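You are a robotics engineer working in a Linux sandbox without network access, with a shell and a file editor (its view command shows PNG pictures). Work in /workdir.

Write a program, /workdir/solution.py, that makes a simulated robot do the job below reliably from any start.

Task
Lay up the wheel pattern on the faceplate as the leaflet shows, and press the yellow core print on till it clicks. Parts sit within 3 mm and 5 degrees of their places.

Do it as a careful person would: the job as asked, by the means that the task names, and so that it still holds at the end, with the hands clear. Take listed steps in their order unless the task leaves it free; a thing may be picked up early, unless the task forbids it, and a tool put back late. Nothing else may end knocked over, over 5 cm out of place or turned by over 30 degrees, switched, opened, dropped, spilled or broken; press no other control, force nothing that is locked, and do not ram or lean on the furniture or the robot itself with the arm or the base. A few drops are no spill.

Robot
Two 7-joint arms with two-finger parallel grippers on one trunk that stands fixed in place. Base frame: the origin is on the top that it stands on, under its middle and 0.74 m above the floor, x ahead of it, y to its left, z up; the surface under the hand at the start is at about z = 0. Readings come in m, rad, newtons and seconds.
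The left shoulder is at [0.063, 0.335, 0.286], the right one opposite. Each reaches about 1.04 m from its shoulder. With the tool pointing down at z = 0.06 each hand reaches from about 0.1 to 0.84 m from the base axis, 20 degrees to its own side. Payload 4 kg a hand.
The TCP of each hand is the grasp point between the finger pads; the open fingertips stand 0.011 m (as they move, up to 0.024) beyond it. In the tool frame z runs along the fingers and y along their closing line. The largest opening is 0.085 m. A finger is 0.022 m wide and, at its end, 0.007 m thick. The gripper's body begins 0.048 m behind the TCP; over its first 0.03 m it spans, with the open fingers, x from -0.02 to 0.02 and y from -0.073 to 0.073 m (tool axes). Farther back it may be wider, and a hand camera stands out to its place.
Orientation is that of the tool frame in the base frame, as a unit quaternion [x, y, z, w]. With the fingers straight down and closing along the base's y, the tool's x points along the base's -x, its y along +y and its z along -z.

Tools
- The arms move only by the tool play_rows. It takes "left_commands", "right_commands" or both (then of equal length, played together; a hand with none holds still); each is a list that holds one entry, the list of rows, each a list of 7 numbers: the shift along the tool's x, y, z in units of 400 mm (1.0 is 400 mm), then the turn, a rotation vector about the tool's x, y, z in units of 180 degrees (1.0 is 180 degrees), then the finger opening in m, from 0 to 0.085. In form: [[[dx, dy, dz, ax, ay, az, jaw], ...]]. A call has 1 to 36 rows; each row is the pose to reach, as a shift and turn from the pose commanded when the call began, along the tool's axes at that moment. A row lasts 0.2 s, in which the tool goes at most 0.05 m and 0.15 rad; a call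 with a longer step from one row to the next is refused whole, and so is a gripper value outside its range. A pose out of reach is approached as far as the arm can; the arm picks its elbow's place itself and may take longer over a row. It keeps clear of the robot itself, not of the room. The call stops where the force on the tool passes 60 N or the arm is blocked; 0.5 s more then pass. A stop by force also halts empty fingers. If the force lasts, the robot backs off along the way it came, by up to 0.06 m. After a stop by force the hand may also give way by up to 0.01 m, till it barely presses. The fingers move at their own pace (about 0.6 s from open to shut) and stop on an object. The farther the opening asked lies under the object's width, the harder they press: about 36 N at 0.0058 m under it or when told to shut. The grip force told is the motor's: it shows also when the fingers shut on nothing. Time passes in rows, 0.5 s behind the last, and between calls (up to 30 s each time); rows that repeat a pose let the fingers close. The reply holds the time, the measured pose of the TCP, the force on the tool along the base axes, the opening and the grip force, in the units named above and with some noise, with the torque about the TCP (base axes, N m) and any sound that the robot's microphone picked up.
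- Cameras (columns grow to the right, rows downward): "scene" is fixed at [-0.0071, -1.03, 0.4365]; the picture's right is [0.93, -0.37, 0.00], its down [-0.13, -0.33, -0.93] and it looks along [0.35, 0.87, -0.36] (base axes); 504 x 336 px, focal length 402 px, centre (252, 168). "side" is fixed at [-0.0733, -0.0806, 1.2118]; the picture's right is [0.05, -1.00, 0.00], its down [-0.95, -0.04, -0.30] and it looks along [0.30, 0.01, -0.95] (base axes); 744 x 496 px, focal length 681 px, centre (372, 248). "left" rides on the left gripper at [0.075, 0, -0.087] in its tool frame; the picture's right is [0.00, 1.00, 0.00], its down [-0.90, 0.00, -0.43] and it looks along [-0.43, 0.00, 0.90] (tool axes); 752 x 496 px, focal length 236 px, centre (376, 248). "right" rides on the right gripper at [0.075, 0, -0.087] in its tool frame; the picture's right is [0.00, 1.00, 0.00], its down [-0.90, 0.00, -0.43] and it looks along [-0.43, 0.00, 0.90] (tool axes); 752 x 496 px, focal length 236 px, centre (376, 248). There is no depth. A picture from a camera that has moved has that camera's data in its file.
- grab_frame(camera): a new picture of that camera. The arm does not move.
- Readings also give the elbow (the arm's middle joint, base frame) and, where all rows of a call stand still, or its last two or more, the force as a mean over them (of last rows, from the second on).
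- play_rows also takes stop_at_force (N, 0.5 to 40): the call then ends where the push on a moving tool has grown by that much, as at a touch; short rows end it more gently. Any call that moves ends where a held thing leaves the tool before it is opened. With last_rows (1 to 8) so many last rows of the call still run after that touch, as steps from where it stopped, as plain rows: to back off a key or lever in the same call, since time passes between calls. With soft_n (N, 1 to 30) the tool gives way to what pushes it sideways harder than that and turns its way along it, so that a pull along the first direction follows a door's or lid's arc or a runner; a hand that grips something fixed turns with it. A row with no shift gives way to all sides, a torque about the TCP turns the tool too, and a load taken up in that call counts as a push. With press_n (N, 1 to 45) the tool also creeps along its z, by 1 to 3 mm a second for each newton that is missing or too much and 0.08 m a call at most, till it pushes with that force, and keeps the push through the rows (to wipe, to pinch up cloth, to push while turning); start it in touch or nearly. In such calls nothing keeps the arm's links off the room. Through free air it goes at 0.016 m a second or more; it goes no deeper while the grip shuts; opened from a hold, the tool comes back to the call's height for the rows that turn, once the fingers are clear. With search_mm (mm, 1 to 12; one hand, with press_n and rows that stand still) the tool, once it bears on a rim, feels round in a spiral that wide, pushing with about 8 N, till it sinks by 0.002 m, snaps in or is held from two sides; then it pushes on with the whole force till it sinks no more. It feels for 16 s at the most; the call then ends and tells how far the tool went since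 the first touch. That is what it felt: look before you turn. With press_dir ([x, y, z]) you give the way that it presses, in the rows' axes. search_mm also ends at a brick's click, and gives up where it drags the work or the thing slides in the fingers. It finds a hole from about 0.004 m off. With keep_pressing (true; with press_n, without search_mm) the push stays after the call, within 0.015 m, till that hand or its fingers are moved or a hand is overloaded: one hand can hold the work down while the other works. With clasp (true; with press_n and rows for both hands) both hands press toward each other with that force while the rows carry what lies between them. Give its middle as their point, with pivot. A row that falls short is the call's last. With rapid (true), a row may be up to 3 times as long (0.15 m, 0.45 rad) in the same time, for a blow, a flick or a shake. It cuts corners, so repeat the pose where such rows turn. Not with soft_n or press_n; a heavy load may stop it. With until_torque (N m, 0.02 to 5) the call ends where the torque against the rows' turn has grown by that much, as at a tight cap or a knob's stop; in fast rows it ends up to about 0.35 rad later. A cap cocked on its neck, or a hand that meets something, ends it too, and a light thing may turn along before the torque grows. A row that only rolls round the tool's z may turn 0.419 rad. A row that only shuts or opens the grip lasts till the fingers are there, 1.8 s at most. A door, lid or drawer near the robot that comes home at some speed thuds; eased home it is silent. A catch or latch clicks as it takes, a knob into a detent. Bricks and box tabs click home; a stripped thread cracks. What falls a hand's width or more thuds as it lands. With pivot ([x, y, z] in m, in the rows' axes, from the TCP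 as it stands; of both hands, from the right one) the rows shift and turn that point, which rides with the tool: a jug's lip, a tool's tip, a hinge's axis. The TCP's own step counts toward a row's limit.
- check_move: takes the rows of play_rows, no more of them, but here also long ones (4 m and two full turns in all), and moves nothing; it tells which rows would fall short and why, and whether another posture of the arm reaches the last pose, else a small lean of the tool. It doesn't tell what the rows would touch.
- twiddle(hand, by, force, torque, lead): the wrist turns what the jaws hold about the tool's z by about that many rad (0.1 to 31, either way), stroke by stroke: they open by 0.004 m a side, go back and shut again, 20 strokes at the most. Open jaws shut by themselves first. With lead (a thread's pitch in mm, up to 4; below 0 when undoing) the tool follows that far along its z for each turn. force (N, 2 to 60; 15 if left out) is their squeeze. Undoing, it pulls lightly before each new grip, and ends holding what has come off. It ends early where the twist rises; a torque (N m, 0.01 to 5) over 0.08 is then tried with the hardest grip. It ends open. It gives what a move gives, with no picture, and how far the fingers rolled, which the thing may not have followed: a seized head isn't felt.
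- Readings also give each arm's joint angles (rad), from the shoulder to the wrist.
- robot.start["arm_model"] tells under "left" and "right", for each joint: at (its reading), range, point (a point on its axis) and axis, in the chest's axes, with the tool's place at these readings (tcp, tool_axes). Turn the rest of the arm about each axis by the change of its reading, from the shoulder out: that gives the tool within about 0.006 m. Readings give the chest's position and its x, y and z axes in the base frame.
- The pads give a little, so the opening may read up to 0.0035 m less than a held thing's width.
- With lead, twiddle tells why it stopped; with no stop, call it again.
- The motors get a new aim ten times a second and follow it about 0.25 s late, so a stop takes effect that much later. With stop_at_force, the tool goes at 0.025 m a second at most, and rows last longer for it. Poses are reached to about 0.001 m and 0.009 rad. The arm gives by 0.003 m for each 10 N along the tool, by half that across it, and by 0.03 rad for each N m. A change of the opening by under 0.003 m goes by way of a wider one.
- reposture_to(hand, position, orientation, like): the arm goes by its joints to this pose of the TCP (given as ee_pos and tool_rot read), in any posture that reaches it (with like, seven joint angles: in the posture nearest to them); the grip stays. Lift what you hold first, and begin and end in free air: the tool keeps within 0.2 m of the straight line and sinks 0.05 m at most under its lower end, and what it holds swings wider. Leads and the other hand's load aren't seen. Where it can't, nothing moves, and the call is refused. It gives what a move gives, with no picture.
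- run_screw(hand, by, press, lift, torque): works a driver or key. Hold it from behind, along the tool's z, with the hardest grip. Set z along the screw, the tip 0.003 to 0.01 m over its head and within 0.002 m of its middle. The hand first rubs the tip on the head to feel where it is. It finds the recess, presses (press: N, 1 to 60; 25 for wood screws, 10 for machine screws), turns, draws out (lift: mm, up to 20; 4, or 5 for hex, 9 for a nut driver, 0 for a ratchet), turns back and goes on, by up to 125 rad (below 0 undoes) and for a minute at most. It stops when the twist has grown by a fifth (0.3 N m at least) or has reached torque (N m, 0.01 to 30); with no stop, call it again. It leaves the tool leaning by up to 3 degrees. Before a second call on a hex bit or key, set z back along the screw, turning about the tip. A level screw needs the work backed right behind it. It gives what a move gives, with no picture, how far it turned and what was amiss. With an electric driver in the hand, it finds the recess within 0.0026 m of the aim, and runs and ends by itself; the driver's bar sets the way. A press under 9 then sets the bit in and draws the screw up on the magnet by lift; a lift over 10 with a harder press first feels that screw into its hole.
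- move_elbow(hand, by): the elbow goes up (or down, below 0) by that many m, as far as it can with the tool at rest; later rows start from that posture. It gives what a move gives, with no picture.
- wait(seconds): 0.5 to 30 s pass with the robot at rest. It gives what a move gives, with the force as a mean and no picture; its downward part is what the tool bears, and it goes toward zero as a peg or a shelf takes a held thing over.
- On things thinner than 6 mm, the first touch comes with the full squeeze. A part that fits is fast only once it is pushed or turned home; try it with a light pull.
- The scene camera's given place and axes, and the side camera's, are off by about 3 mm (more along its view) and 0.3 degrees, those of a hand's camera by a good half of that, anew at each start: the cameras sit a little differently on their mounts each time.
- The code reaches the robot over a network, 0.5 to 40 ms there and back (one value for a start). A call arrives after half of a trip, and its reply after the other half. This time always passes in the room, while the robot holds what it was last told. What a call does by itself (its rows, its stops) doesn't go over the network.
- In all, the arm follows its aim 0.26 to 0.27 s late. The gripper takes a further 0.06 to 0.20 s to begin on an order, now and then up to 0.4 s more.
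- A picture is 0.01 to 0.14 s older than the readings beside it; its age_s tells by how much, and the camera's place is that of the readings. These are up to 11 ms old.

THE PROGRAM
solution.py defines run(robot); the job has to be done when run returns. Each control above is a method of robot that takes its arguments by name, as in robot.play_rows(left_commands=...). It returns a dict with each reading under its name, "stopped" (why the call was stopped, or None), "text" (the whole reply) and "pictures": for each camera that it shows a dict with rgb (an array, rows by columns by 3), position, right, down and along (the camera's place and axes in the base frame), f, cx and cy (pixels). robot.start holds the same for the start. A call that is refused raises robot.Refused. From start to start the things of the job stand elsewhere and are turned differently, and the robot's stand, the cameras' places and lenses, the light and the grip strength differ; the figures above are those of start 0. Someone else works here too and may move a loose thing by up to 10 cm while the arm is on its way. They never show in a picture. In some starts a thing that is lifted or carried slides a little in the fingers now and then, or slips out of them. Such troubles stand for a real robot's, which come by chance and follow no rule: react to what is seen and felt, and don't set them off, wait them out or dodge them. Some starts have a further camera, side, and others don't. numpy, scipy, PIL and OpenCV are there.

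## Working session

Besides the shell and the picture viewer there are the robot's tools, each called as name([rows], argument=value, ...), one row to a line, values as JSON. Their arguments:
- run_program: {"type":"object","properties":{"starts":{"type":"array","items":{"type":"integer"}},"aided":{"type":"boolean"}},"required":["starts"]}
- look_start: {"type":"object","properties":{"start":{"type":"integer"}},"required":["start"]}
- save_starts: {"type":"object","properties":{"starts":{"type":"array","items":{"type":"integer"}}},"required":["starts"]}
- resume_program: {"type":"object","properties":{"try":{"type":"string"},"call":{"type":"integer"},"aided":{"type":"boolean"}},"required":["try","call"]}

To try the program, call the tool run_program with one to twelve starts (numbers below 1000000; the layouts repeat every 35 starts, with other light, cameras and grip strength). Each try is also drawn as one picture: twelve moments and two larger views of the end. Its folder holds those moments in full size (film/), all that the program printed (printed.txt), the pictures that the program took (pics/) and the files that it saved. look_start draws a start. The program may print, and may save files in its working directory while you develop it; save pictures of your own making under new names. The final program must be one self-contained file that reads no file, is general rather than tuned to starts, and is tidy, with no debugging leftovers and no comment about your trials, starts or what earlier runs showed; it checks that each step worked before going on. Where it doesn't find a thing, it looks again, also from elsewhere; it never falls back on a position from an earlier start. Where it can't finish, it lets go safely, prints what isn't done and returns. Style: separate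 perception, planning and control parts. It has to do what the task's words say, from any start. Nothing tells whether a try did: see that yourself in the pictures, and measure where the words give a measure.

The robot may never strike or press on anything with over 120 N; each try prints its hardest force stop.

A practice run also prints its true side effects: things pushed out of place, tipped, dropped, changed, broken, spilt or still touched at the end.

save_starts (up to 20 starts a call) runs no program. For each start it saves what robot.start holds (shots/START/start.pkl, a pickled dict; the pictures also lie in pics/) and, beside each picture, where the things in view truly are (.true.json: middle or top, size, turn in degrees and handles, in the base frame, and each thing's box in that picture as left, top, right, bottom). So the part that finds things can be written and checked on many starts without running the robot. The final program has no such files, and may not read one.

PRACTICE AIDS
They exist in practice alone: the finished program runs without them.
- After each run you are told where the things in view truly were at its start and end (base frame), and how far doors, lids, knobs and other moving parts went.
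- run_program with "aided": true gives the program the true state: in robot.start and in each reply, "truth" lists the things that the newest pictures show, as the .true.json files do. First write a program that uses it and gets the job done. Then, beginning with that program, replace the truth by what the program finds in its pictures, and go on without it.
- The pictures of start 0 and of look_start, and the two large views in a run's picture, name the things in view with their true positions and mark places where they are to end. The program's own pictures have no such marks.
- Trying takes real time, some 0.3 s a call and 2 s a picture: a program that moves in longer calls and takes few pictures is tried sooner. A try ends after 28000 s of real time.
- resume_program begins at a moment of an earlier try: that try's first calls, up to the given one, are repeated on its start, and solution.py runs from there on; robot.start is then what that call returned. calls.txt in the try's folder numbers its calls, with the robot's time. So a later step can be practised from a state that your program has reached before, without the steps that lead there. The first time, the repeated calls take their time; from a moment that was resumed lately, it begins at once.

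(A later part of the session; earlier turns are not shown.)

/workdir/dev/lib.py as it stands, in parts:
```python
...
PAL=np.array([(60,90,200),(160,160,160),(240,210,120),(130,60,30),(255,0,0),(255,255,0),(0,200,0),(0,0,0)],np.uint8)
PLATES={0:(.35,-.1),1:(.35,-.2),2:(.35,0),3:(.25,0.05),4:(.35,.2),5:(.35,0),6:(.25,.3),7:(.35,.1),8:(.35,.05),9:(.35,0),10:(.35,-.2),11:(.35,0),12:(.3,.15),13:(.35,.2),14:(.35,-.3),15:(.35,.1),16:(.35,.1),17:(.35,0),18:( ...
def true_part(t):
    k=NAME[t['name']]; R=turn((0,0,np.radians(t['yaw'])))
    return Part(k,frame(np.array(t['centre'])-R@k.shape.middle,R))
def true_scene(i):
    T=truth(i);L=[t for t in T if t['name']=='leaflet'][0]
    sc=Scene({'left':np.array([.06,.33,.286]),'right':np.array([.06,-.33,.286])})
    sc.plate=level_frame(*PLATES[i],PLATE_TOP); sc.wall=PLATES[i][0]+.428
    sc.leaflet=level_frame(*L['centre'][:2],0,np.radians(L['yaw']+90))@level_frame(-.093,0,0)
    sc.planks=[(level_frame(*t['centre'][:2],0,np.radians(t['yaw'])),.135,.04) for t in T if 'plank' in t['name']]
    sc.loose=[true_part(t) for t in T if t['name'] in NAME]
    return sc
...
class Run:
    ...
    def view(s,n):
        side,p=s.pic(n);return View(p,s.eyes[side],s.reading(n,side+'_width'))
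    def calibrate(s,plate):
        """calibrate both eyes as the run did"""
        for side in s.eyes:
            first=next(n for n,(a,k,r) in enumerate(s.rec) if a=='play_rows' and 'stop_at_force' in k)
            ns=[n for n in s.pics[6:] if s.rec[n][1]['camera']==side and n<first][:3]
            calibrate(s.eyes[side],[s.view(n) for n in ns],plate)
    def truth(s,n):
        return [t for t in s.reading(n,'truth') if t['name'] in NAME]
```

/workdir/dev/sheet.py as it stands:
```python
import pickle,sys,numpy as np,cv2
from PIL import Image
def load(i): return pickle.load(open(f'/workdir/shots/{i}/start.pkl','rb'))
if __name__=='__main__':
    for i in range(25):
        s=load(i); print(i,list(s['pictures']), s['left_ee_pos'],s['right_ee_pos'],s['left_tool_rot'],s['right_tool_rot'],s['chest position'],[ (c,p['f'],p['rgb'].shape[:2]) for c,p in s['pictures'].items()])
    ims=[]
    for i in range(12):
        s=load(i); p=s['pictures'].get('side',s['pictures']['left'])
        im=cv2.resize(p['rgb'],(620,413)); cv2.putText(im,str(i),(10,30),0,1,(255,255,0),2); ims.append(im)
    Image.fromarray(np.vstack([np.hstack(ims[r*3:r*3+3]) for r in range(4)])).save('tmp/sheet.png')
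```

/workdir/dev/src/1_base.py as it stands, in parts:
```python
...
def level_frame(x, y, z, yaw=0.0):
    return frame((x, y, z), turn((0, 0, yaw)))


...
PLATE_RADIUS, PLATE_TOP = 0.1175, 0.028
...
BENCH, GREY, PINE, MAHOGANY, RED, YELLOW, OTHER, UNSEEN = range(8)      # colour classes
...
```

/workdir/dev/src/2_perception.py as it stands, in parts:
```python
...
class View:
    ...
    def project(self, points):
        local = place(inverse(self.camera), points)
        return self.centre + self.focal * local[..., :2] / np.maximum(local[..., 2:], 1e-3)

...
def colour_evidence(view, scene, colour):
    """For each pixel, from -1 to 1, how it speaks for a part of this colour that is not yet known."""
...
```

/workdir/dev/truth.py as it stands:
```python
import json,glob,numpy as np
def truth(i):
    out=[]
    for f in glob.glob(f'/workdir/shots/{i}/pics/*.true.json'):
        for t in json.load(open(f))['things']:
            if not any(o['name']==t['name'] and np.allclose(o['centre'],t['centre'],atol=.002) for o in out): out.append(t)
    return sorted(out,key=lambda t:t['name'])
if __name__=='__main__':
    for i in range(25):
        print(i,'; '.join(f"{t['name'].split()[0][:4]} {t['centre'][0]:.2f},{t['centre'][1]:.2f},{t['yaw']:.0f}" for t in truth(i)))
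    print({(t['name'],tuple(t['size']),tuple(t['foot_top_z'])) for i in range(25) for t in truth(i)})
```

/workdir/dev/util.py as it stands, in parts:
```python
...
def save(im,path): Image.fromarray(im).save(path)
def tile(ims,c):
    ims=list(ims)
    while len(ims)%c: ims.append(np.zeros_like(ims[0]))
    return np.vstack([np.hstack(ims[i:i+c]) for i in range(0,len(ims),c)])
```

```bash
cd /workdir; cat dev/src/4_control.py dev/src/5_job.py
```

```text
# ======================================================================================
# Control
# ======================================================================================

ROWS_PER_CALL = 36
ROW_SHIFT, ROW_TURN = 0.035, 0.13                           # the longest step in one row
SQUEEZE = 0.01                                              # how far under a part's width the fingers are asked


def in_steps(start, poses, shift=ROW_SHIFT):
    """The way from start through the poses, cut into steps that fit a row."""
    steps = []
    for pose in poses:
        leg = difference(pose, start)
        count = int(np.ceil(max(norm(leg[:3]) / shift, norm(leg[3:]) / ROW_TURN) - 1e-4))
        steps += [nudged(start, leg * (k + 1) / count) for k in range(count)]
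        start = pose
    return steps or [start]


class Slipped(Exception):
    """The part has left the fingers."""


class Hand:
    """One arm with its gripper and its camera.

    Rows count from the commanded pose, which the readings show only with the joints' rounding
    error. So the commanded pose, the aim, is reckoned along and drawn slowly toward the readings.
    """

    def __init__(self, robot, side):
        self.robot, self.side, self.eye = robot, side, Eye()
        self.reply = robot.start
        self.opening = FULL_OPENING
        self.load, self.load_width = None, None             # the held part, its pose in the tool frame
        self.clicked = False
        self._forget_aim()

    def reading(self, name):
        return np.asarray(self.reply[f"{self.side}_{name}"], float)

    @property
    def tool(self):
        return frame(self.reading("ee_pos"), Rotation.from_quat(self.reading("tool_rot")).as_matrix())

    @property
    def width(self):
        return float(self.reading("width"))

    @property
    def shoulder(self):
        joints = self.robot.start["arm_model"][self.side]["point"]
        chest = frame(self.robot.start["chest position"], np.array(self.robot.start["chest axes"]).T)
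        return place(chest, (joints[0][0], joints[0][1], joints[1][2]))

    def _forget_aim(self):
        self.aim, self.aim_doubt = self.tool, np.ones(6)

    def _settle_aim(self, goal):
        self.aim_doubt += np.repeat([0.02 + self.aim_doubt[3] * (norm(goal[:3, 3] - self.aim[:3, 3]) / 0.15) ** 2, 0.02], 3)
        self.aim = goal
        if norm(self.reading("wrist_force")) < 3:
            gain = self.aim_doubt / (self.aim_doubt + 1)
            self.aim = nudged(goal, gain * difference(self.tool, goal))
            self.aim_doubt *= 1 - gain

    def _commands(self, poses):
        rows, angles = [], np.zeros(3)
        for step in inverse(self.aim) @ np.array(poses):
            short = turn_vector(step[:3, :3])
            long = short * (1 - 2 * PI / max(norm(short), 1e-9))
            angles = long if norm(short) > 0.5 and norm(long - angles) < norm(short - angles) else short
            rows.append([*step[:3, 3] / 0.4, *angles / PI, self.opening])
        return {f"{self.side}_commands": [np.round(rows, 6).tolist()]}

    def _play(self, poses, **options):
        self.reply = self.robot.play_rows(**self._commands(poses), **options)
        self.clicked |= any(sound in str(self.reply.get("heard")) for sound in ("snap", "click"))
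        fell_short = any("out of reach" in key for key in self.reply)
        if self.reply["stopped"] or fell_short or "press_n" in options or "soft_n" in options:
            self._forget_aim()
        else:
            self._settle_aim(poses[-1])
        if self.load and self.width < self.load_width - 0.7 * SQUEEZE:
            self.load = None
            raise Slipped
        return not (self.reply["stopped"] or fell_short)

    def can_follow(self, poses):
        sample = [poses[k] for k in np.unique(np.linspace(0, len(poses) - 1, ROWS_PER_CALL).astype(int))]
        try:
            return "every row is in reach" in self.robot.check_move(**self._commands(sample))["text"]
        except self.robot.Refused:
            return False

    def move(self, poses, shift=ROW_SHIFT, **options):
        """Move through the poses. False if the arm was stopped or fell short."""
        steps = in_steps(self.aim, poses, shift)
        steps.append(steps[-1])
        while steps:
            turns = [norm(difference(step, self.aim)[3:]) for step in steps[:ROWS_PER_CALL]]
            count = next((k for k, angle in enumerate(turns) if angle > 2.9), len(turns))
            if not self._play(steps[:count], **options):
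                return False
            steps = steps[count:]
        return True

    def rise(self, height):
        return self.move([raised(self.aim, height)], 0.015)

    def set_opening(self, opening):
        self.opening = float(np.clip(opening, 0, FULL_OPENING))
        self._play([self.aim] * 3)

    def grip(self, kind, grip):
        """Shut the fingers on a part. False if they do not find its width."""
        self.set_opening(grip.width - SQUEEZE)
        if abs(self.width - grip.width) < 0.005:
            self.load, self.load_width = Part(kind, inverse(grip.tool)), self.width
        return self.load is not None

    def let_go(self, opening):
        self.load = None
        self.set_opening(opening)

    @property
    def downward(self):
        return (-self.aim[2, :3]).tolist()

    def feel_for_pins(self):
        """Spiral under a light push until the held part's bore takes its pin, then follow it down."""
        self._play([self.aim] * 3, press_n=5, press_dir=self.downward, search_mm=4)

    def wiggle(self, centre, force):
        """Press down lightly while circling and rocking about an upright axis through the centre."""
        about = frame(centre)
        poses = [about @ level_frame(*arc(0.0009, 1.3 * phase), 0.0, 0.025 * np.sin(phase)) @ inverse(about) @ self.aim
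                 for phase in np.arange(20) * PI / 5]
        self._play(poses + [self.aim] * 3, press_n=force, press_dir=self.downward)

    def stand_up(self):
        """Bring the arm into its plain posture, elbow up, with the tool where it is."""
        azimuth, _, twist = to_polar(self.tool, self.shoulder)[:3]
        sense = np.sign(self.robot.start["arm_model"][self.side]["axis"][0][2])
        plain = np.array([sense * azimuth, 0.3, 0.0, 1.6, 0.0, 1.25, sense * twist])
        if np.abs(self.reading("joint angles") - plain)[::2].max() > 0.5:
            try:
                self.reply = self.robot.reposture_to(hand=self.side, position=self.reading("ee_pos").tolist(),
                                                     orientation=self.reading("tool_rot").tolist(), like=plain.tolist())
            except self.robot.Refused:
                return
            self._forget_aim()

    def look(self):
        return View(self.robot.grab_frame(camera=self.side)["pictures"][self.side], self.eye, self.width)
# ======================================================================================
# The job
# ======================================================================================

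PARKED = np.radians(60)                                     # the azimuth at which an idle arm waits
SURVEY = np.radians([60, 10, -40])
ON_SEAT = np.array([0.002, 0.002, 0.003, 0.04, 0.04, 0.04])


class Unfinished(Exception):
    """The job cannot go on."""


class Job:
    def __init__(self, robot):
        self.robot = robot
        self.hands = {side: Hand(robot, side) for side in SIDES}
        self.scene = Scene({side: hand.shoulder for side, hand in self.hands.items()})
        self.busy = None                                    # the hand that is not parked

    # ---- moving about

    def swing_to(self, hand, goal):
        """Move high over the bench, where nothing stands."""
        first, last = (to_polar(pose, hand.shoulder) for pose in (hand.aim, goal))
        return hand.move([from_polar(polar, hand.shoulder) for polar in np.linspace(first, last, 12)[1:]])

    def checked_route(self, hand, goal, body, then=(), **options):
        ways = itertools.islice(routes(self.scene, hand.side, hand.aim, goal, body, **options), 4)
        return next((way for way in ways if hand.can_follow(way + list(then))), None)

    def travel(self, hand, goal):
        """Take the empty hand to a pose. False if there is no way or it was stopped."""
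        way = self.checked_route(hand, goal, hand_body(max(hand.opening, round(hand.width, 2))))
        return way is not None and hand.move(way)

    def use(self, side):
        """Make room for a hand by parking the other one."""
        if self.busy and self.busy.side != side:
            self.park(self.busy)
        self.busy = self.hands[side]
        return self.busy

    def park(self, hand):
        twist = np.clip(to_polar(hand.aim, hand.shoulder)[2], -1.0, 1.0)
        goal = station(self.scene, hand.side, PARKED, twist)
        if not self.travel(hand, goal):
            hand.rise(max(goal[2, 3] - hand.aim[2, 3], 0))
            self.swing_to(hand, goal)
        hand.stand_up()
        self.busy = None

    def look_from(self, hand, poses):
        """A view from the first of these poses that the hand gets to."""
        return next((hand.look() for pose in poses[:4] if self.travel(hand, pose)), None)

    # ---- getting to know the bench

    def survey(self):
        for hand in self.hands.values():
            self.swing_to(hand, station(self.scene, hand.side, PARKED, to_polar(hand.aim, hand.shoulder)[2]))
            hand.stand_up()
        views = []
        for twist in (0.0, 1.5, -1.5):
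            for hand in self.hands.values():
                for outward in SURVEY[::-1]:
                    self.swing_to(hand, station(self.scene, hand.side, outward, twist))
                    views.append(hand.look())
            if find_fixtures(views, self.scene):
                break
        else:
            raise Unfinished("the faceplate or the leaflet is not to be seen")
        for side in self.hands:
            self.measure_plate(self.use(side))
        for view in views:
            update_loose_parts(view, self.scene)

    def measure_plate(self, hand):
        """Find the faceplate as this arm sees it, and calibrate the arm's camera on it."""
        views = []
        for twists in np.radians([(-80, -60), (10, -10), (80, 60), (130, 110), (-130, -110)]):
            views.append(self.look_from(hand, viewpoints(self.scene, hand.side, self.scene.plate[:3, 3], 0.21, twists)))
            views = [view for view in views if view]
            if len(views) >= 3 and calibrate(hand.eye, views, self.scene.plate) > 0.6:
                self.scene.plate = hand.eye.plate
                return
        raise Unfinished("the faceplate's pins could not be measured")

    def look_at(self, point, distance=0.22):
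        """Bring the loose parts around a point up to date."""
        for side in sorted(SIDES, key=lambda side: self.hands[side] is not self.busy):
            poses = viewpoints(self.scene, side, point, distance, np.radians([0, 45, -45, 90, -90]))
            view = poses and self.look_from(self.use(side), poses)
            if view:
                return update_loose_parts(view, self.scene)

    def search(self, kind):
        """Look about until every part of this kind is known."""
        def missing():
            return sum(part.kind is kind for part in self.scene.loose) < self.scene.still_to_lay(kind)

        for part in sorted(self.scene.loose, key=lambda part: -part.doubt):
            if missing() and part.kind is not kind and part.kind.colour == kind.colour:
                self.look_at(part.middle)
        for twist, side, outward in itertools.product((1.5, -1.5, 0.0), SIDES, SURVEY):
            if not missing():
                return
            view = self.look_from(self.use(side), [station(self.scene, side, outward, twist)])
            if view:
                update_loose_parts(view, self.scene)

    # ---- one transfer

    def choose(self, kind):
        """The best transfer that the arms say they can do."""
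        verdicts = {}

        def reachable(stance):
            if stance not in verdicts:
                hand = self.use(stance.side)
                verdicts[stance] = self.checked_route(hand, raised(stance.tool, 2 * HOVER), hand_body(stance.opening),
                                                      then=[stance.tool]) is not None
            return verdicts[stance]

        for chain in transfers(self.scene, kind, self.busy and self.busy.side):
            if all(verdicts.get(stance, True) for stance in chain) and all(map(reachable, chain[::-1])):
                return chain
            if len(verdicts) > 60:
                break
        return None

    def pick_up(self, hand, pick):
        """Grip the part after a last look at it, and lift it. False if it is not in the hand."""
        hand.set_opening(pick.opening)
        if not self.travel(hand, raised(pick.tool, HOVER)):
            return False
        view = hand.look()
        update_loose_parts(view, self.scene)
        part = next((part for part in self.scene.loose if part.kind is pick.part.kind
                     and norm(part.middle - pick.part.middle) < 0.015), None)
        if part is None or part is pick.part:
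            self.scene.loose = [other for other in self.scene.loose if other is not part]
            return False
        pose = min(same_poses(part.kind, part.pose), key=lambda pose: norm(difference(pose, pick.pose)[3:]))
        pick = replace(pick, part=part, pose=pose)
        if not workable(self.scene, [pick]):
            return False
        hand.move([raised(pick.tool, HOVER), raised(pick.tool, part.kind.shape.height + 0.008)], 0.015)
        if not (hand.move([pick.tool], 0.005, stop_at_force=8) and hand.grip(part.kind, pick.grip)):
            hand.set_opening(pick.opening)
        self.scene.loose.remove(part)
        hand.rise(HOVER)
        return hand.load is not None

    def carry(self, hand, pose):
        """Carry the held part to a pose and see how it sits in the fingers there. False if either fails."""
        body = body_holding(round(hand.load_width, 3), hand.load.kind, hand.load.pose)
        way = self.checked_route(hand, pose @ inverse(hand.load.pose), body, stay_low=True)
        if way is None or not hand.move(way, 0.03):
            return False
        load = find_held_part(hand.look(), hand.load)
        hand.load = load or hand.load
        return True

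    def seat(self, hand, put):
        """Carry the held part to its seat and lower it onto the pins."""
        kind = put.part.kind
        target = hand.eye.plate @ inverse(self.scene.plate) @ put.pose
        over_pins = (PIN_TOP if kind in SEGMENTS else POST_TOP) - target[2, 3]
        for attempt in range(3):
            if not self.carry(hand, raised(target, over_pins + 0.025)):
                return False
            goal = target @ inverse(hand.load.pose)
            if norm(difference(goal, put.tool)[3:5]) > 0.12:
                return False
            hand.move([raised(goal, over_pins + 0.025), raised(goal, over_pins + 0.003)], 0.01)
            hand.clicked = False
            if not hand.move([raised(goal, over_pins - 0.009)], 0.0012, stop_at_force=3):
                hand.feel_for_pins()
                goal = frame((*hand.aim[:2, 3], goal[2, 3]), goal[:3, :3])
            if hand.tool[2, 3] - goal[2, 3] < over_pins - 0.006:
                hand.move([raised(goal, -0.012 if kind is CORE_PRINT else -0.003)], 0.004, stop_at_force=35 if kind is CORE_PRINT else 5)
            if 0.002 < hand.tool[2, 3] - goal[2, 3] < over_pins - 0.006:
                hand.wiggle(target[:3, 3], 5)
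            if hand.tool[2, 3] - goal[2, 3] < 0.002:
                break
            hand.move([raised(goal, over_pins + 0.025)], 0.01)
        else:
            return False
        if kind in SEGMENTS:
            hand.move([frame(0.0015 * target[:3, 0]) @ raised(goal, hand.tool[2, 3] - goal[2, 3])])
        hand.let_go(put.opening)
        hand.rise(over_pins + 0.015)
        view = hand.look()
        part, support = fit_part(view, Part(kind, target), ON_SEAT)
        self.scene.laid.append(Part(kind, put.pose))
        return True

    def set_down(self, hand, put):
        if not self.carry(hand, raised(put.pose, HOVER)):
            raise Unfinished("no way to put the part down")
        hand.move([raised(put.pose @ inverse(hand.load.pose), -0.003)], 0.005, stop_at_force=5)
        self.scene.loose.append(Part(put.part.kind, hand.tool @ hand.load.pose))
        hand.let_go(put.opening)
        hand.rise(HOVER)

    def lay(self, kind):
        for _ in range(4 * kind.count + 4):
            if not self.scene.still_to_lay(kind):
                return
            self.search(kind)
            chain = self.choose(kind)
            if chain is None:
                raise Unfinished(f"no grip reaches the {kind.name}")
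            pick, put = chain[:2]
            hand = self.use(pick.side)
            try:
                if not self.pick_up(hand, pick):
                    continue
                if len(chain) > 2:
                    self.set_down(hand, put)
                elif not self.seat(hand, put):
                    self.set_down(hand, pick)
            except Slipped:
                below = hand.tool[:3, 3] * (1, 1, 0)
                hand.look()
                hand.set_opening(pick.opening)
                hand.rise(HOVER)
                hand.look()
                self.look_at(below)
        raise Unfinished(f"the {kind.name} does not go on")

    def run(self):
        try:
            self.survey()
            for kind in LEAFLET_ORDER:
                self.lay(kind)
            self.park(self.busy)
        except Unfinished as trouble:
            print("Not done:", trouble)


def run(robot):
    Job(robot).run()
```

```bash
cd /workdir; cat dev/lib.py dev/util.py dev/hook.py dev/traces.py dev/build.py dev/exp.py dev/events.py dev/f.sh dev/slides.py dev/t_plan.py dev/t_percept.py tmp/v2.py; ls; ls runs | tail -40
```

```text
import glob,sys
sys.path.insert(0,'/workdir/dev')
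SRC='\n\n'.join(open(f).read() for f in sorted(glob.glob('/workdir/dev/src/*.py')))
open('/workdir/tmp/all.py','w').write(SRC)
exec(compile(SRC,'/workdir/tmp/all.py','exec'))
from truth import truth
from sheet import load
import util,time,pickle,json
np.set_printoptions(suppress=True,precision=4,linewidth=170)
NAME={'notched pine segment':PINE_SEGMENT,'mahogany segment':MAHOGANY_SEGMENT,'spoke cross':CROSS,'low hub':LOW_HUB,'tall hub':TALL_HUB,'core print':CORE_PRINT}
PAL=np.array([(60,90,200),(160,160,160),(240,210,120),(130,60,30),(255,0,0),(255,255,0),(0,200,0),(0,0,0)],np.uint8)
PLATES={0:(.35,-.1),1:(.35,-.2),2:(.35,0),3:(.25,0.05),4:(.35,.2),5:(.35,0),6:(.25,.3),7:(.35,.1),8:(.35,.05),9:(.35,0),10:(.35,-.2),11:(.35,0),12:(.3,.15),13:(.35,.2),14:(.35,-.3),15:(.35,.1),16:(.35,.1),17:(.35,0),18:(.35,.2),19:(.35,0),20:(.35,.1),21:(.35,.05),22:(.35,.05),23:(.35,0),24:(.35,-.2)}
def true_part(t):
    k=NAME[t['name']]; R=turn((0,0,np.radians(t['yaw'])))
    return Part(k,frame(np.array(t['centre'])-R@k.shape.middle,R))
def true_scene(i):
    T=truth(i);L=[t for t in T if t['name']=='leaflet'][0]
    sc=Scene({'left':np.array([.06,.33,.286]),'right':np.array([.06,-.33,.286])})
    sc.plate=level_frame(*PLATES[i],PLATE_TOP); sc.wall=PLATES[i][0]+.428
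    sc.leaflet=level_frame(*L['centre'][:2],0,np.radians(L['yaw']+90))@level_frame(-.093,0,0)
    sc.planks=[(level_frame(*t['centre'][:2],0,np.radians(t['yaw'])),.135,.04) for t in T if 'plank' in t['name']]
    sc.loose=[true_part(t) for t in T if t['name'] in NAME]
    return sc
def overlay(view,parts,im=None,col=(0,255,0)):
    im=view.rgb.astype(np.uint8).copy() if im is None else im
    for p in parts:
        for u in view.project(part_edges(view,p)[0]): cv2.circle(im,tuple(np.int32(np.clip(u,-9,999)+.5)),0,col,-1)
    return im
class Run:
    def __init__(s,name):
        d=glob.glob(f'/workdir/runs/{name:03d}_*')[0] if isinstance(name,int) else name
        s.rec=pickle.load(open(d+'/rec.pkl','rb'));s.eyes={'left':Eye(),'right':Eye()}
        s.pics=[n for n,(a,k,r) in enumerate(s.rec) if a=='grab_frame']
        for side in s.eyes:
            first=[n for n in s.pics if s.rec[n][1]['camera']==side]
            if first: s.view(first[0])
    def pic(s,n):
        side=s.rec[n][1]['camera'];p=dict(s.rec[n][2]['pictures'][side]);p['rgb']=cv2.imdecode(p['rgb'],1);return side,p
    def reading(s,n,key):
        return next(s.rec[m][2][key] for m in range(n,-1,-1) if isinstance(s.rec[m][2],dict) and key in s.rec[m][2])
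    def view(s,n):
        side,p=s.pic(n);return View(p,s.eyes[side],s.reading(n,side+'_width'))
    def calibrate(s,plate):
        """calibrate both eyes as the run did"""
        for side in s.eyes:
            first=next(n for n,(a,k,r) in enumerate(s.rec) if a=='play_rows' and 'stop_at_force' in k)
            ns=[n for n in s.pics[6:] if s.rec[n][1]['camera']==side and n<first][:3]
            calibrate(s.eyes[side],[s.view(n) for n in ns],plate)
    def truth(s,n):
        return [t for t in s.reading(n,'truth') if t['name'] in NAME]
import json,numpy as np,cv2,pickle
from PIL import Image
def pic(path):
    p=json.load(open(path+'.json'))
    for k in ('position','right','down','along'): p[k]=np.array(p[k],float)
    p['rgb']=np.array(Image.open(path+'.png').convert('RGB'))
    return p
def proj(p,X):
    d=np.asarray(X)-p['position']
    z=d@p['along']
    return np.stack([p['cx']+p['f']*(d@p['right'])/z,p['cy']+p['f']*(d@p['down'])/z],-1)
def ray(p,u,v):
    return p['along']+p['right']*(u-p['cx'])/p['f']+p['down']*(v-p['cy'])/p['f']
def hit(p,u,v,z):
    d=ray(p,u,v); return p['position']+d*(z-p['position'][2])/d[2]
def rect(p,c,half,z,res):
    n=int(2*half/res); g=(np.arange(n)-(n-1)/2)*res
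    X=np.stack(np.broadcast_arrays(c[0]-g[:,None],c[1]-g[None,:],z),-1)
    uv=(proj(p,X)-0.5).astype(np.float32)
    return cv2.remap(p['rgb'],uv[...,0],uv[...,1],cv2.INTER_CUBIC)
def grid(im,half,res,step=0.01):
    im=im.copy();n=im.shape[0]
    for k in range(-int(half/step),int(half/step)+1):
        a=int(round((n-1)/2+k*step/res))
        for j in range(-int(half/step),int(half/step)+1):
            b=int(round((n-1)/2+j*step/res))
            cv2.circle(im,(a,b),1 if (k%5 or j%5) else 2,(0,255,0),-1)
    return im
def save(im,path): Image.fromarray(im).save(path)
def tile(ims,c):
    ims=list(ims)
    while len(ims)%c: ims.append(np.zeros_like(ims[0]))
    return np.vstack([np.hstack(ims[i:i+c]) for i in range(0,len(ims),c)])


# ---- development hook (not part of the final program)
import pickle as _pk, time as _tm, traceback as _tb, os as _os
_LOG = open("log.txt", "w")
_REC = []
def _say(*a):
    print(*a, file=_LOG, flush=True)
np.set_printoptions(suppress=True, precision=4, linewidth=200, legacy="1.25")
class _Rec:
    def __init__(s, r):
        s.r, s.start, s.Refused, s.n = r, r.start, r.Refused, 0
        _REC.append(("start", {}, s._slim(r.start)))
    def _slim(s, rep):
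        rep = dict(rep)
        rep["pictures"] = {c: {**p, "rgb": cv2.imencode(".png", np.asarray(p["rgb"], np.uint8))[1]} for c, p in (rep.get("pictures") or {}).items()}
        return rep
    def __getattr__(s, name):
        def call(**k):
            s.n += 1
            try:
                rep = getattr(s.r, name)(**k)
            except s.Refused as e:
                _say(s.n, name, "REFUSED", e); _REC.append((name, k, ("refused", str(e)))); raise
            _REC.append((name, k, s._slim(rep)))
            side = k.get("hand") or k.get("camera") or ("left" if "left_commands" in k else "right")
            opts = {a: b for a, b in k.items() if "commands" not in a and a not in ("hand", "camera", "position", "orientation", "like")}
            if name == "check_move":
                if "every row" not in rep["text"]: _say(" ", s.n, "check", side, rep["text"][:260])
            elif name == "grab_frame":
                _say(" ", s.n, "pic", side)
            else:
                known = ("ee_pos", "tool_rot", "force", "torque", "width", "joint angles", "elbow", "chest", "text", "clock", "pictures", "stopped", "truth", "joints allow")
                _say(" ", s.n, name[:4], side[0], len(k.get(side + "_commands", [[]])[0]), opts or "", "t", rep["clock"], rep[side + "_ee_pos"], "w", rep[side + "_width"], "F", rep[side + "_wrist_force"],
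                     "q", np.round(rep[side + "_joint angles"], 1), (rep["stopped"] or "")[:110], {a: b for a, b in rep.items() if not any(x in a for x in known)} or "")
            return rep
        return call
def _mm(step): return np.r_[step[:3] * 1000, np.degrees(step[3:])].round(1)
def _trace(owner, name, show):
    f = getattr(owner, name) if not isinstance(owner, dict) else owner[name]
    def g(*a, **k):
        t = _tm.process_time(); r = f(*a, **k)
        try: text = show(r, *a, **k)
        except Exception as e: text = "trace error " + repr(e)
        if text is not None: _say(f"{name} [{_tm.process_time() - t:.1f}s]", text)
        return r
    owner.__setitem__(name, g) if isinstance(owner, dict) else setattr(owner, name, g)
def _parts(ps): return "; ".join(f"{p.kind.name[:4]} {p.middle[0]:.3f},{p.middle[1]:.3f},{np.degrees(yaw_of(p.pose)):.0f}" + (f" z{p.middle[2]:.3f} tilt{np.degrees(tilt_of(p.pose)):.0f}" if tilt_of(p.pose) > .03 else "") for p in ps)
#TRACES#
def run(robot):
    try:
        Job(_Rec(robot)).run()
    except Exception:
        _say(_tb.format_exc()); print(_tb.format_exc()[-600:])
    finally:
        _pk.dump(_REC, open("rec.pkl", "wb"))
_G = globals()
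_trace(_G, "find_fixtures", lambda r, v, s: (r, s.wall, None if s.plate is None else s.plate[:3, 3], None if s.leaflet is None else s.leaflet[:2, 3], [(p[:2, 3], round(a, 2), round(b, 2)) for p, a, b in s.planks]))
_trace(_G, "calibrate", lambda r, e, v, p: (round(r, 2), e.plate[:3, 3], np.degrees(yaw_of(e.plate)).round(2), _mm(difference(e.mount, CAMERA_MOUNT))))
_trace(_G, "update_loose_parts", lambda r, v, s: _parts(s.loose))
_trace(Job, "choose", lambda r, j, k: (k.name, r and [(s.side, round(s.cost, 1), s.tool[:3, 3].round(3), np.degrees(to_polar(s.tool, j.scene.shoulders[s.side])[2:5]).round()) for s in r], r and round(r[0].grip.cost, 1)))
_trace(Job, "pick_up", lambda r, *a: r)
_trace(Job, "seat", lambda r, *a: r)
_trace(_G, "fit_part", lambda r, v, p, f=ON_BENCH, *a, **k: None if f is not ON_SEAT else (p.kind.name, "support", round(r[1], 2), _mm(difference(r[0].pose, p.pose))))
_trace(_G, "find_held_part", lambda r, v, l: "NOT MADE OUT" if r is None else _mm(difference(r.pose, l.pose)))
import glob,sys
src='\n\n'.join(open(f).read() for f in sorted(glob.glob('/workdir/dev/src/*.py')))
if 'final' not in sys.argv: src+=open('/workdir/dev/hook.py').read().replace('#TRACES#',open('/workdir/dev/traces.py').read())
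compile(src,'s','exec')
open('/workdir/solution.py','w').write(src)
print(len(src.splitlines()),'lines')
"""build an experiment: sources + hook + the given body as run()"""
import glob,sys
src='\n\n'.join(open(f).read() for f in sorted(glob.glob('/workdir/dev/src/*.py')))
src+=open('/workdir/dev/hook.py').read().replace('#TRACES#',open('/workdir/dev/traces.py').read())
src+='\n'+open(sys.argv[1]).read()+'''
def run(robot):
    try: experiment(_Rec(robot))
    except Exception: print(_tb.format_exc()[-900:])
    finally: _pk.dump(_REC, open("rec.pkl", "wb"))
'''
compile(src,'s','exec'); open('/workdir/solution.py','w').write(src)
"""anomalies in run logs"""
import sys,re,glob,numpy as np
dirs=[d for a in sys.argv[1:] for d in sorted(glob.glob(f'/workdir/runs/{a}*'),key=lambda d:int(d.split('start')[1]))]
for d in dirs:
    L=open(d+'/log.txt').read().splitlines()
    last=[l for l in L if re.match(r'\s+\d+ (play|repo)',l)][-1]
    print('==',d.split('/')[-1],'calls',last.split()[0],'t',re.search(r' t ([\d.]+)',last)[1],open(d+'/printed.txt').read().strip()[-200:])
    kind='';n=''
    for l in L:
        m=re.match(r'\s+(\d+) ',l)
        if m: n=m[1]
        show=None
        if l.startswith('choose'):
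            kind=l.split("'")[1]
            if l.count("'left'")+l.count("'right'")!=2: show=re.sub('array','',l)[:250]
        elif l.startswith('find_held'):
            v=np.array(re.findall(r'-?\d+\.\d*',l.split(']',1)[1]),float)
            if len(v)<6 or np.abs(v[:3]).max()>1.6 or np.abs(v[3:6]).max()>2.5: show=l
        elif l.startswith(('pick_up','seat')) and 'True' not in l: show=l
        elif l.startswith(('!','Traceback')) or 'REFUSED' in l or 'Error' in l: show=l[:250]
        elif m and ' check ' in l[:16]: pass
        elif m and ' play ' in l:
            rows=int(l.split()[3]); s=re.search(r'stopped in row (\d+)',l)
            short=re.sub(r' q \[[^]]*\]|, .press_dir.: \[[^]]*\]|\((left|right) hand\)','',l).replace('the force on the tool changed by as much as was asked','FORCE|').split('|')[0][:230]
            if 'press_n' in l or (s and (int(s[1])<rows-2 or 'stop_at_force' not in l)) or 'reach' in l or ('heard' in l and 'snap' not in l) or 'left the' in l: show=short
        if show: print('  ',n,kind[:8],show.strip())
f () 
{ 
    awk -v a=$2 -v b=$3 '{ if ($1 ~ /^[0-9]+$/) n=$1; if (n>=a && n<=b) print }' runs/$1/log.txt | sed -E 's/ q \[[^]]*\]//; s/, .press_dir.: \[[^]]*\]//; s/\((right|left) hand\)//; s/the force on the tool changed by as much as was asked.*/FORCE/; s/array//g' | cut -c1-${4:-200}
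}
"""true in-hand slides and moved parts, from aided runs"""
import sys,glob,pickle,numpy as np
from scipy.spatial.transform import Rotation as Ro
dirs=[d for a in sys.argv[1:] for d in sorted(glob.glob(f'/workdir/runs/{a}*'),key=lambda d:int(d.split('start')[1]))]
for d in dirs:
    rec=pickle.load(open(d+'/rec.pkl','rb')); print('==',d.split('/')[-1], 'grip',max(r.get(s+'_finger_force',0) for a,k,r in rec if isinstance(r,dict) for s in('left','right')))
    prev=None; last={}
    for n,(a,k,r) in enumerate(rec):
        if a not in('play_rows',) or not isinstance(r,dict) or 'truth' not in r: continue
        side='left' if 'left_commands' in k else 'right'
        T=[t for t in r['truth'] if t['name'] not in('leaflet','mahogany plank')]
        p=np.array(r[side+'_ee_pos']);R=Ro.from_quat(r[side+'_tool_rot']).as_matrix()
        held=None
        if r[side+'_finger_force']>10 and T:
            t=min(T,key=lambda t:np.linalg.norm(np.array(t['centre'])-p))
            if np.linalg.norm(np.array(t['centre'])-p)<0.07:
                held=(t['name'],R.T@(np.array(t['centre'])-p),(t['yaw']-np.degrees(np.arctan2(R[1,0],R[0,0])))%360,t['tilt'],p,r[side+'_width'])
        if held and prev and held[0]==prev[0]:
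            dp=(held[1]-prev[1])*1000; dy=(held[2]-prev[2]+180)%360-180
            if (np.abs(dp).max()>2.2 or abs(dy)>2.5 or abs(held[3]-prev[3])>2.5) and 'stop_at_force' not in k and 'press_n' not in k:
                print('  slide',n,held[0],dp.round(1),'yaw',round(dy),'tilt',prev[3],held[3],'from',prev[4],'to',p,'w',prev[5],held[5])
        if prev and not held and k[side+'_commands'][0][-1][-1]<prev[5]: print('  LOST',n,prev[0],'from',prev[4],'to',p,[t for t in T if t['name']==prev[0]])
        prev=held
from lib import *
for i in map(int,sys.argv[1:]) if sys.argv[1:] else range(25):
    sc=true_scene(i);side=None;t0=time.time();out=[]
    for kind in LEAFLET_ORDER:
        while sc.still_to_lay(kind):
            ch=next(transfers(sc,kind,side),None)
            if ch is None: out.append(kind.name[:4]+' NONE');sc.laid.append(Part(kind,free_seats(sc,kind)[0]));continue
            pick,put=ch[:2];side=pick.side
            body=body_holding(pick.grip.width,kind,inverse(pick.grip.tool))
            r=next(routes(sc,side,raised(pick.tool,HOVER),raised(put.tool,HOVER if len(ch)>2 else (PIN_TOP if kind in SEGMENTS else POST_TOP)+.025-put.pose[2,3]),body,[pick.part],True),None)
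            lean=np.degrees(yaw_and_lean(pick.tool)[1][1])
            out.append(f"{kind.name[:4]}:{side[0]}{'*' if len(ch)>2 else ''} {pick.cost+put.cost+pick.grip.cost:.1f}"+(f" L{lean:.0f}" if abs(lean)>1 else '')+(' NOROUTE' if r is None else f" h{max(p[2,3] for p in r):.2f}" if max(p[2,3] for p in r)>.17 else ''))
            sc.loose.remove(pick.part)
            (sc.loose if len(ch)>2 else sc.laid).append(Part(kind,put.pose))
    print(i,round(time.time()-t0),' | '.join(out),flush=True)
import sys,time;sys.path.insert(0,'dev')
exec(open('dev/src/1_base.py').read()+open('dev/src/2_perception.py').read())
from truth import truth
from sheet import load
import util
NAME={'notched pine segment':PINE_SEGMENT,'mahogany segment':MAHOGANY_SEGMENT,'spoke cross':CROSS,'low hub':LOW_HUB,'tall hub':TALL_HUB,'core print':CORE_PRINT}
PAL=np.array([(60,90,200),(160,160,160),(240,210,120),(130,60,30),(255,0,0),(255,255,0),(0,200,0),(0,0,0)],np.uint8)
ims=[]
for i in range(25):
    s=load(i);t0=time.time()
    views=[View(s['pictures'][h],Eye(),0.085) for h in('left','right')]
    sc=Scene({'left':np.array([.06,.33,.286]),'right':np.array([.06,-.33,.286])})
    ok=find_fixtures(views,sc)
    T=truth(i);L=[t for t in T if t['name']=='leaflet'][0]
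    if not ok: print(i,'no fixtures',sc.leaflet is not None);continue
    print(i,'plate',sc.plate[:2,3].round(3),'leaf err',(place(sc.leaflet,[.0965,0,0])[:2]-L['centre'][:2]).round(3),round(np.degrees(yaw_of(sc.leaflet))-L['yaw']-90,1),'wall',round(sc.wall,3),[(p[:2,3].round(2).tolist(),round(a,2),round(b,2)) for p,a,b in sc.planks],round(time.time()-t0,1),end=' ')
    for v in views: update_loose_parts(v,sc)
    out=[]
    for p in sc.loose:
        t=min((t for t in T if t['name'] in NAME),key=lambda t:norm(np.array(t['centre'])-p.middle))
        e=norm(np.array(t['centre'])-p.middle)
        if NAME[t['name']] is not p.kind or e>0.005: out.append((p.kind.name,t['name'],round(e*1000,1)))
    print(len(sc.loose),out,round(time.time()-t0,1))
    if i in(0,5,13,16):
        for v in views[:1]:
            im=v.rgb.astype(np.uint8).copy()
            for p in sc.loose:
                for u in v.project(part_edges(v,p)[0]): cv2.circle(im,tuple(np.int32(np.clip(u,-9,999)+.5)),0,(0,255,0),-1)
            im[cv2.Canny(v.gripper*255,1,1)>0]=(255,0,255)
            ims+=[im,PAL[open_bench(v,sc)]]
util.save(util.tile(ims,2),'tmp/a.png')
import sys; sys.path.insert(0,'/workdir/dev')
from lib import *
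R=Run('/workdir/runs/011_start16'); R.calibrate(level_frame(*PLATES[16],PLATE_TOP))
sc=true_scene(16); sc.loose=[]; sc.laid=[true_part(t) for t in R.truth(313) if t['name']!='core print']; print(len(sc.laid))
for ns in ((310,313,360),(313,360),(310,313)):
    V=[R.view(n) for n in ns]
    print(unexplained_spots(V[0],sc,CORE_PRINT))
    t=time.time(); P=filling_poses(V,sc,CORE_PRINT,np.array([.49,-.12,.02])); t1=time.time()-t
    p=find_stray_part(V,sc,CORE_PRINT,np.array([.49,-.12,.02])); print(len(P),round(t1,1),round(time.time()-t,1),p and (p.middle,p.pose[:3,2]))
dev
pics
runs
shots
solution.py
start0
tmp
003_start0
004_start0
005_start0
006_start0
007_start0
008_start0
008_start1
008_start2
008_start3
009_start10
009_start11
009_start4
009_start5
009_start6
009_start7
009_start8
009_start9
010_start7
011_start12
011_start13
011_start14
011_start15
011_start16
011_start17
011_start18
011_start19
011_start20
011_start21
011_start22
011_start7
012_start7
```

View /workdir/start0/pics/000_side.png

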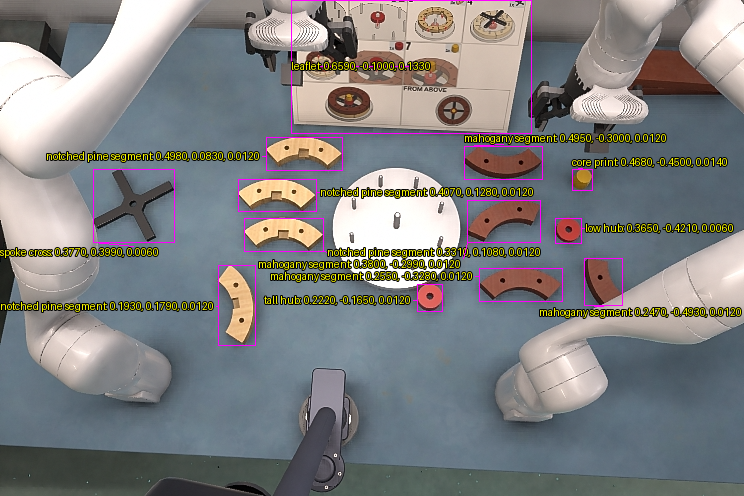

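```bash
cd /workdir; ls runs/011_start16 runs/011_start16/film; . dev/f.sh; f 011_start16 295 365 220 | head -90
```

```text
runs/011_start16:
calls.txt
film
film.png
log.txt
pics
printed.txt
rec.pkl
solution.py

runs/011_start16/film:
00_0s.png
01_25s.png
02_69s.png
03_99s.png
04_164s.png
05_207s.png
06_310s.png
07_394s.png
08_583s.png
09_726s.png
10_946s.png
11_1036s.png
  297 play r 3  t 595.2 [0.3518, 0.0993, 0.1331] w 0.0476 F [0.7, 0.2, -0.5]  
  299 play r 23  t 600.4 [0.3496, -0.4018, 0.0803] w 0.0476 F [0.2, -0.5, -0.2]  
  300 pic right
update_loose_parts [0.0s] core 0.350,-0.401,-0
  301 play r 3  t 601.7 [0.3502, -0.4009, 0.0669] w 0.0476 F [-0.5, 0.1, -0.2]  
  302 play r 9 {'stop_at_force': 8} t 604.1 [0.3492, -0.3995, 0.0307] w 0.0476 F [0.2, -0.1, -0.3]  
  303 play r 3  t 605.4 [0.3492, -0.3995, 0.0306] w 0.0307 F [0.4, -0.2, 0.2]  
  304 play r 5  t 607.0 [0.3502, -0.3988, 0.08] w 0.0307 F [0.4, 0.8, 0.1]  
pick_up [0.3s] True
  306 play r 27  t 610.4 [0.4395, -0.1446, 0.0786] w 0.0205 F [0.2, 0.2, 0.5] stopped in row 14 : the held thing left the tool; the commanded pose is now the measured one 
  307 pic right
  308 play r 3  t 611.8 [0.4399, -0.1466, 0.0784] w 0.0475 F [0.2, 0.4, 1.0]  
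  309 play r 5  t 613.4 [0.4408, -0.1451, 0.1299] w 0.0475 F [0.1, 0.2, 0.2]  
  310 pic right
  312 play r 4  t 615.0 [0.4024, -0.1618, 0.1313] w 0.0475 F [-0.6, 0.6, 0.3]  
  313 pic right
update_loose_parts [0.1s] 
  315 play r 28  t 621.4 [0.2739, -0.7056, 0.3497] w 0.0475 F [0.3, 0.5, 0.4]  
  317 play l 22  t 626.4 [0.1937, 0.6844, 0.3505] w 0.0449 F [0.0, 0.9, -0.2]  
  318 pic left
update_loose_parts [0.0s] 
  320 play l 17  t 630.5 [0.4192, 0.4532, 0.3497] w 0.0449 F [-0.4, 0.9, -0.3]  
  321 pic left
update_loose_parts [0.0s] 
  323 play l 17  t 634.6 [0.3869, 0.1372, 0.35] w 0.0449 F [0.3, 0.1, -0.4]  
  324 pic left
update_loose_parts [0.1s] 
  326 play l 32  t 641.9 [0.2165, 0.7058, 0.3505] w 0.0449 F [0.3, -0.4, 0.7]  
  328 play r 14  t 645.2 [0.3009, -0.6246, 0.3503] w 0.0475 F [0.5, -0.5, 0.1]  
  329 pic right
update_loose_parts [0.0s] 
  331 play r 17  t 649.4 [0.4387, -0.3329, 0.3484] w 0.0475 F [0.5, -0.2, -0.1]  
  332 pic right
update_loose_parts [0.1s] 
  334 play r 17  t 653.6 [0.3072, -0.0413, 0.3484] w 0.0475 F [-0.9, -0.6, 0.3]  
  335 pic right
update_loose_parts [0.0s] 
  337 play r 32  t 660.8 [0.3071, -0.6535, 0.3523] w 0.0475 F [-0.3, -0.6, -0.3]  
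  339 play l 22  t 665.8 [0.3009, 0.6238, 0.3498] w 0.0449 F [0.1, -0.1, 0.4]  
  340 pic left
update_loose_parts [0.0s] 
  342 play l 17  t 669.9 [0.4397, 0.3378, 0.3485] w 0.0449 F [-1.2, 0.3, 0.5]  
  343 pic left
update_loose_parts [0.0s] 
  345 play l 17  t 674.1 [0.3078, 0.0404, 0.3512] w 0.0449 F [-0.4, 0.4, 0.1]  
  346 pic left
update_loose_parts [0.1s] 
  348 play l 32  t 681.3 [0.3084, 0.6533, 0.3492] w 0.0449 F [0.8, 1.0, -1.0]  
  350 play r 22  t 686.3 [0.1941, -0.686, 0.3506] w 0.0475 F [-0.7, -0.1, 0.2]  
  351 pic right
update_loose_parts [0.0s] 
  353 play r 17  t 690.4 [0.4168, -0.4563, 0.351] w 0.0475 F [0.1, -0.9, -0.6]  
  354 pic right
update_loose_parts [0.1s] core 0.506,-0.129,0
choose [1.0s] ('core print', [('right', 0.3, ([ 0.506, -0.129,  0.03 ]), ([21.,  0.,  0.])), ('right', 0.4, ([0.351, 0.099, 0.106]), ([-11.,   0.,   0.]))], 0.0)
  357 play r 3  t 692.8 [0.4166, -0.4565, 0.351] w 0.0475 F [0.5, -0.7, 0.1]  
  359 play r 33  t 700.0 [0.5045, -0.1273, 0.0795] w 0.0475 F [0.5, -0.2, -0.5]  
  360 pic right
update_loose_parts [0.1s] core 0.506,-0.129,0
pick_up [0.2s] False
  362 play r 27  t 706.1 [0.2923, -0.6932, 0.3492] w 0.0475 F [0.7, 0.3, -0.4]  
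  364 play l 22  t 711.1 [0.1898, 0.6836, 0.3497] w 0.0449 F [-0.1, -0.4, 0.1]  
  365 pic left
update_loose_parts [0.0s] 
```

```bash
cd /workdir; cat > tmp/v3.py <<'EOF'
import sys; sys.path.insert(0,'/workdir/dev')
from lib import *
R=Run('/workdir/runs/011_start16'); R.calibrate(level_frame(*PLATES[16],PLATE_TOP))
sc=true_scene(16); sc.loose=[]; sc.laid=[true_part(t) for t in R.truth(313) if t['name']!='core print']
ims=[]
for n in (310,313,360,354):
    v=R.view(n); u=np.int32(v.project(np.array([.502,-.127,.015])))
    e=colour_evidence(v,sc,YELLOW)
    u=np.clip(u,(60,60),(692,436))
    for im in (v.rgb.astype(np.uint8),PAL[v.classes],np.uint8(np.dstack([127+127*e]*3))):
        ims.append(cv2.resize(im[u[1]-60:u[1]+60,u[0]-60:u[0]+60],None,fx=2,fy=2,interpolation=cv2.INTER_NEAREST))
    print(n,v.position)
util.save(util.tile(ims,6),'tmp/a.png')
EOF
python tmp/v3.py
```

```text
310 [ 0.5156 -0.1247  0.2195]
313 [ 0.4718 -0.1277  0.221 ]
360 [ 0.5589 -0.0729  0.1692]
354 [ 0.4116 -0.5141  0.4541]
```

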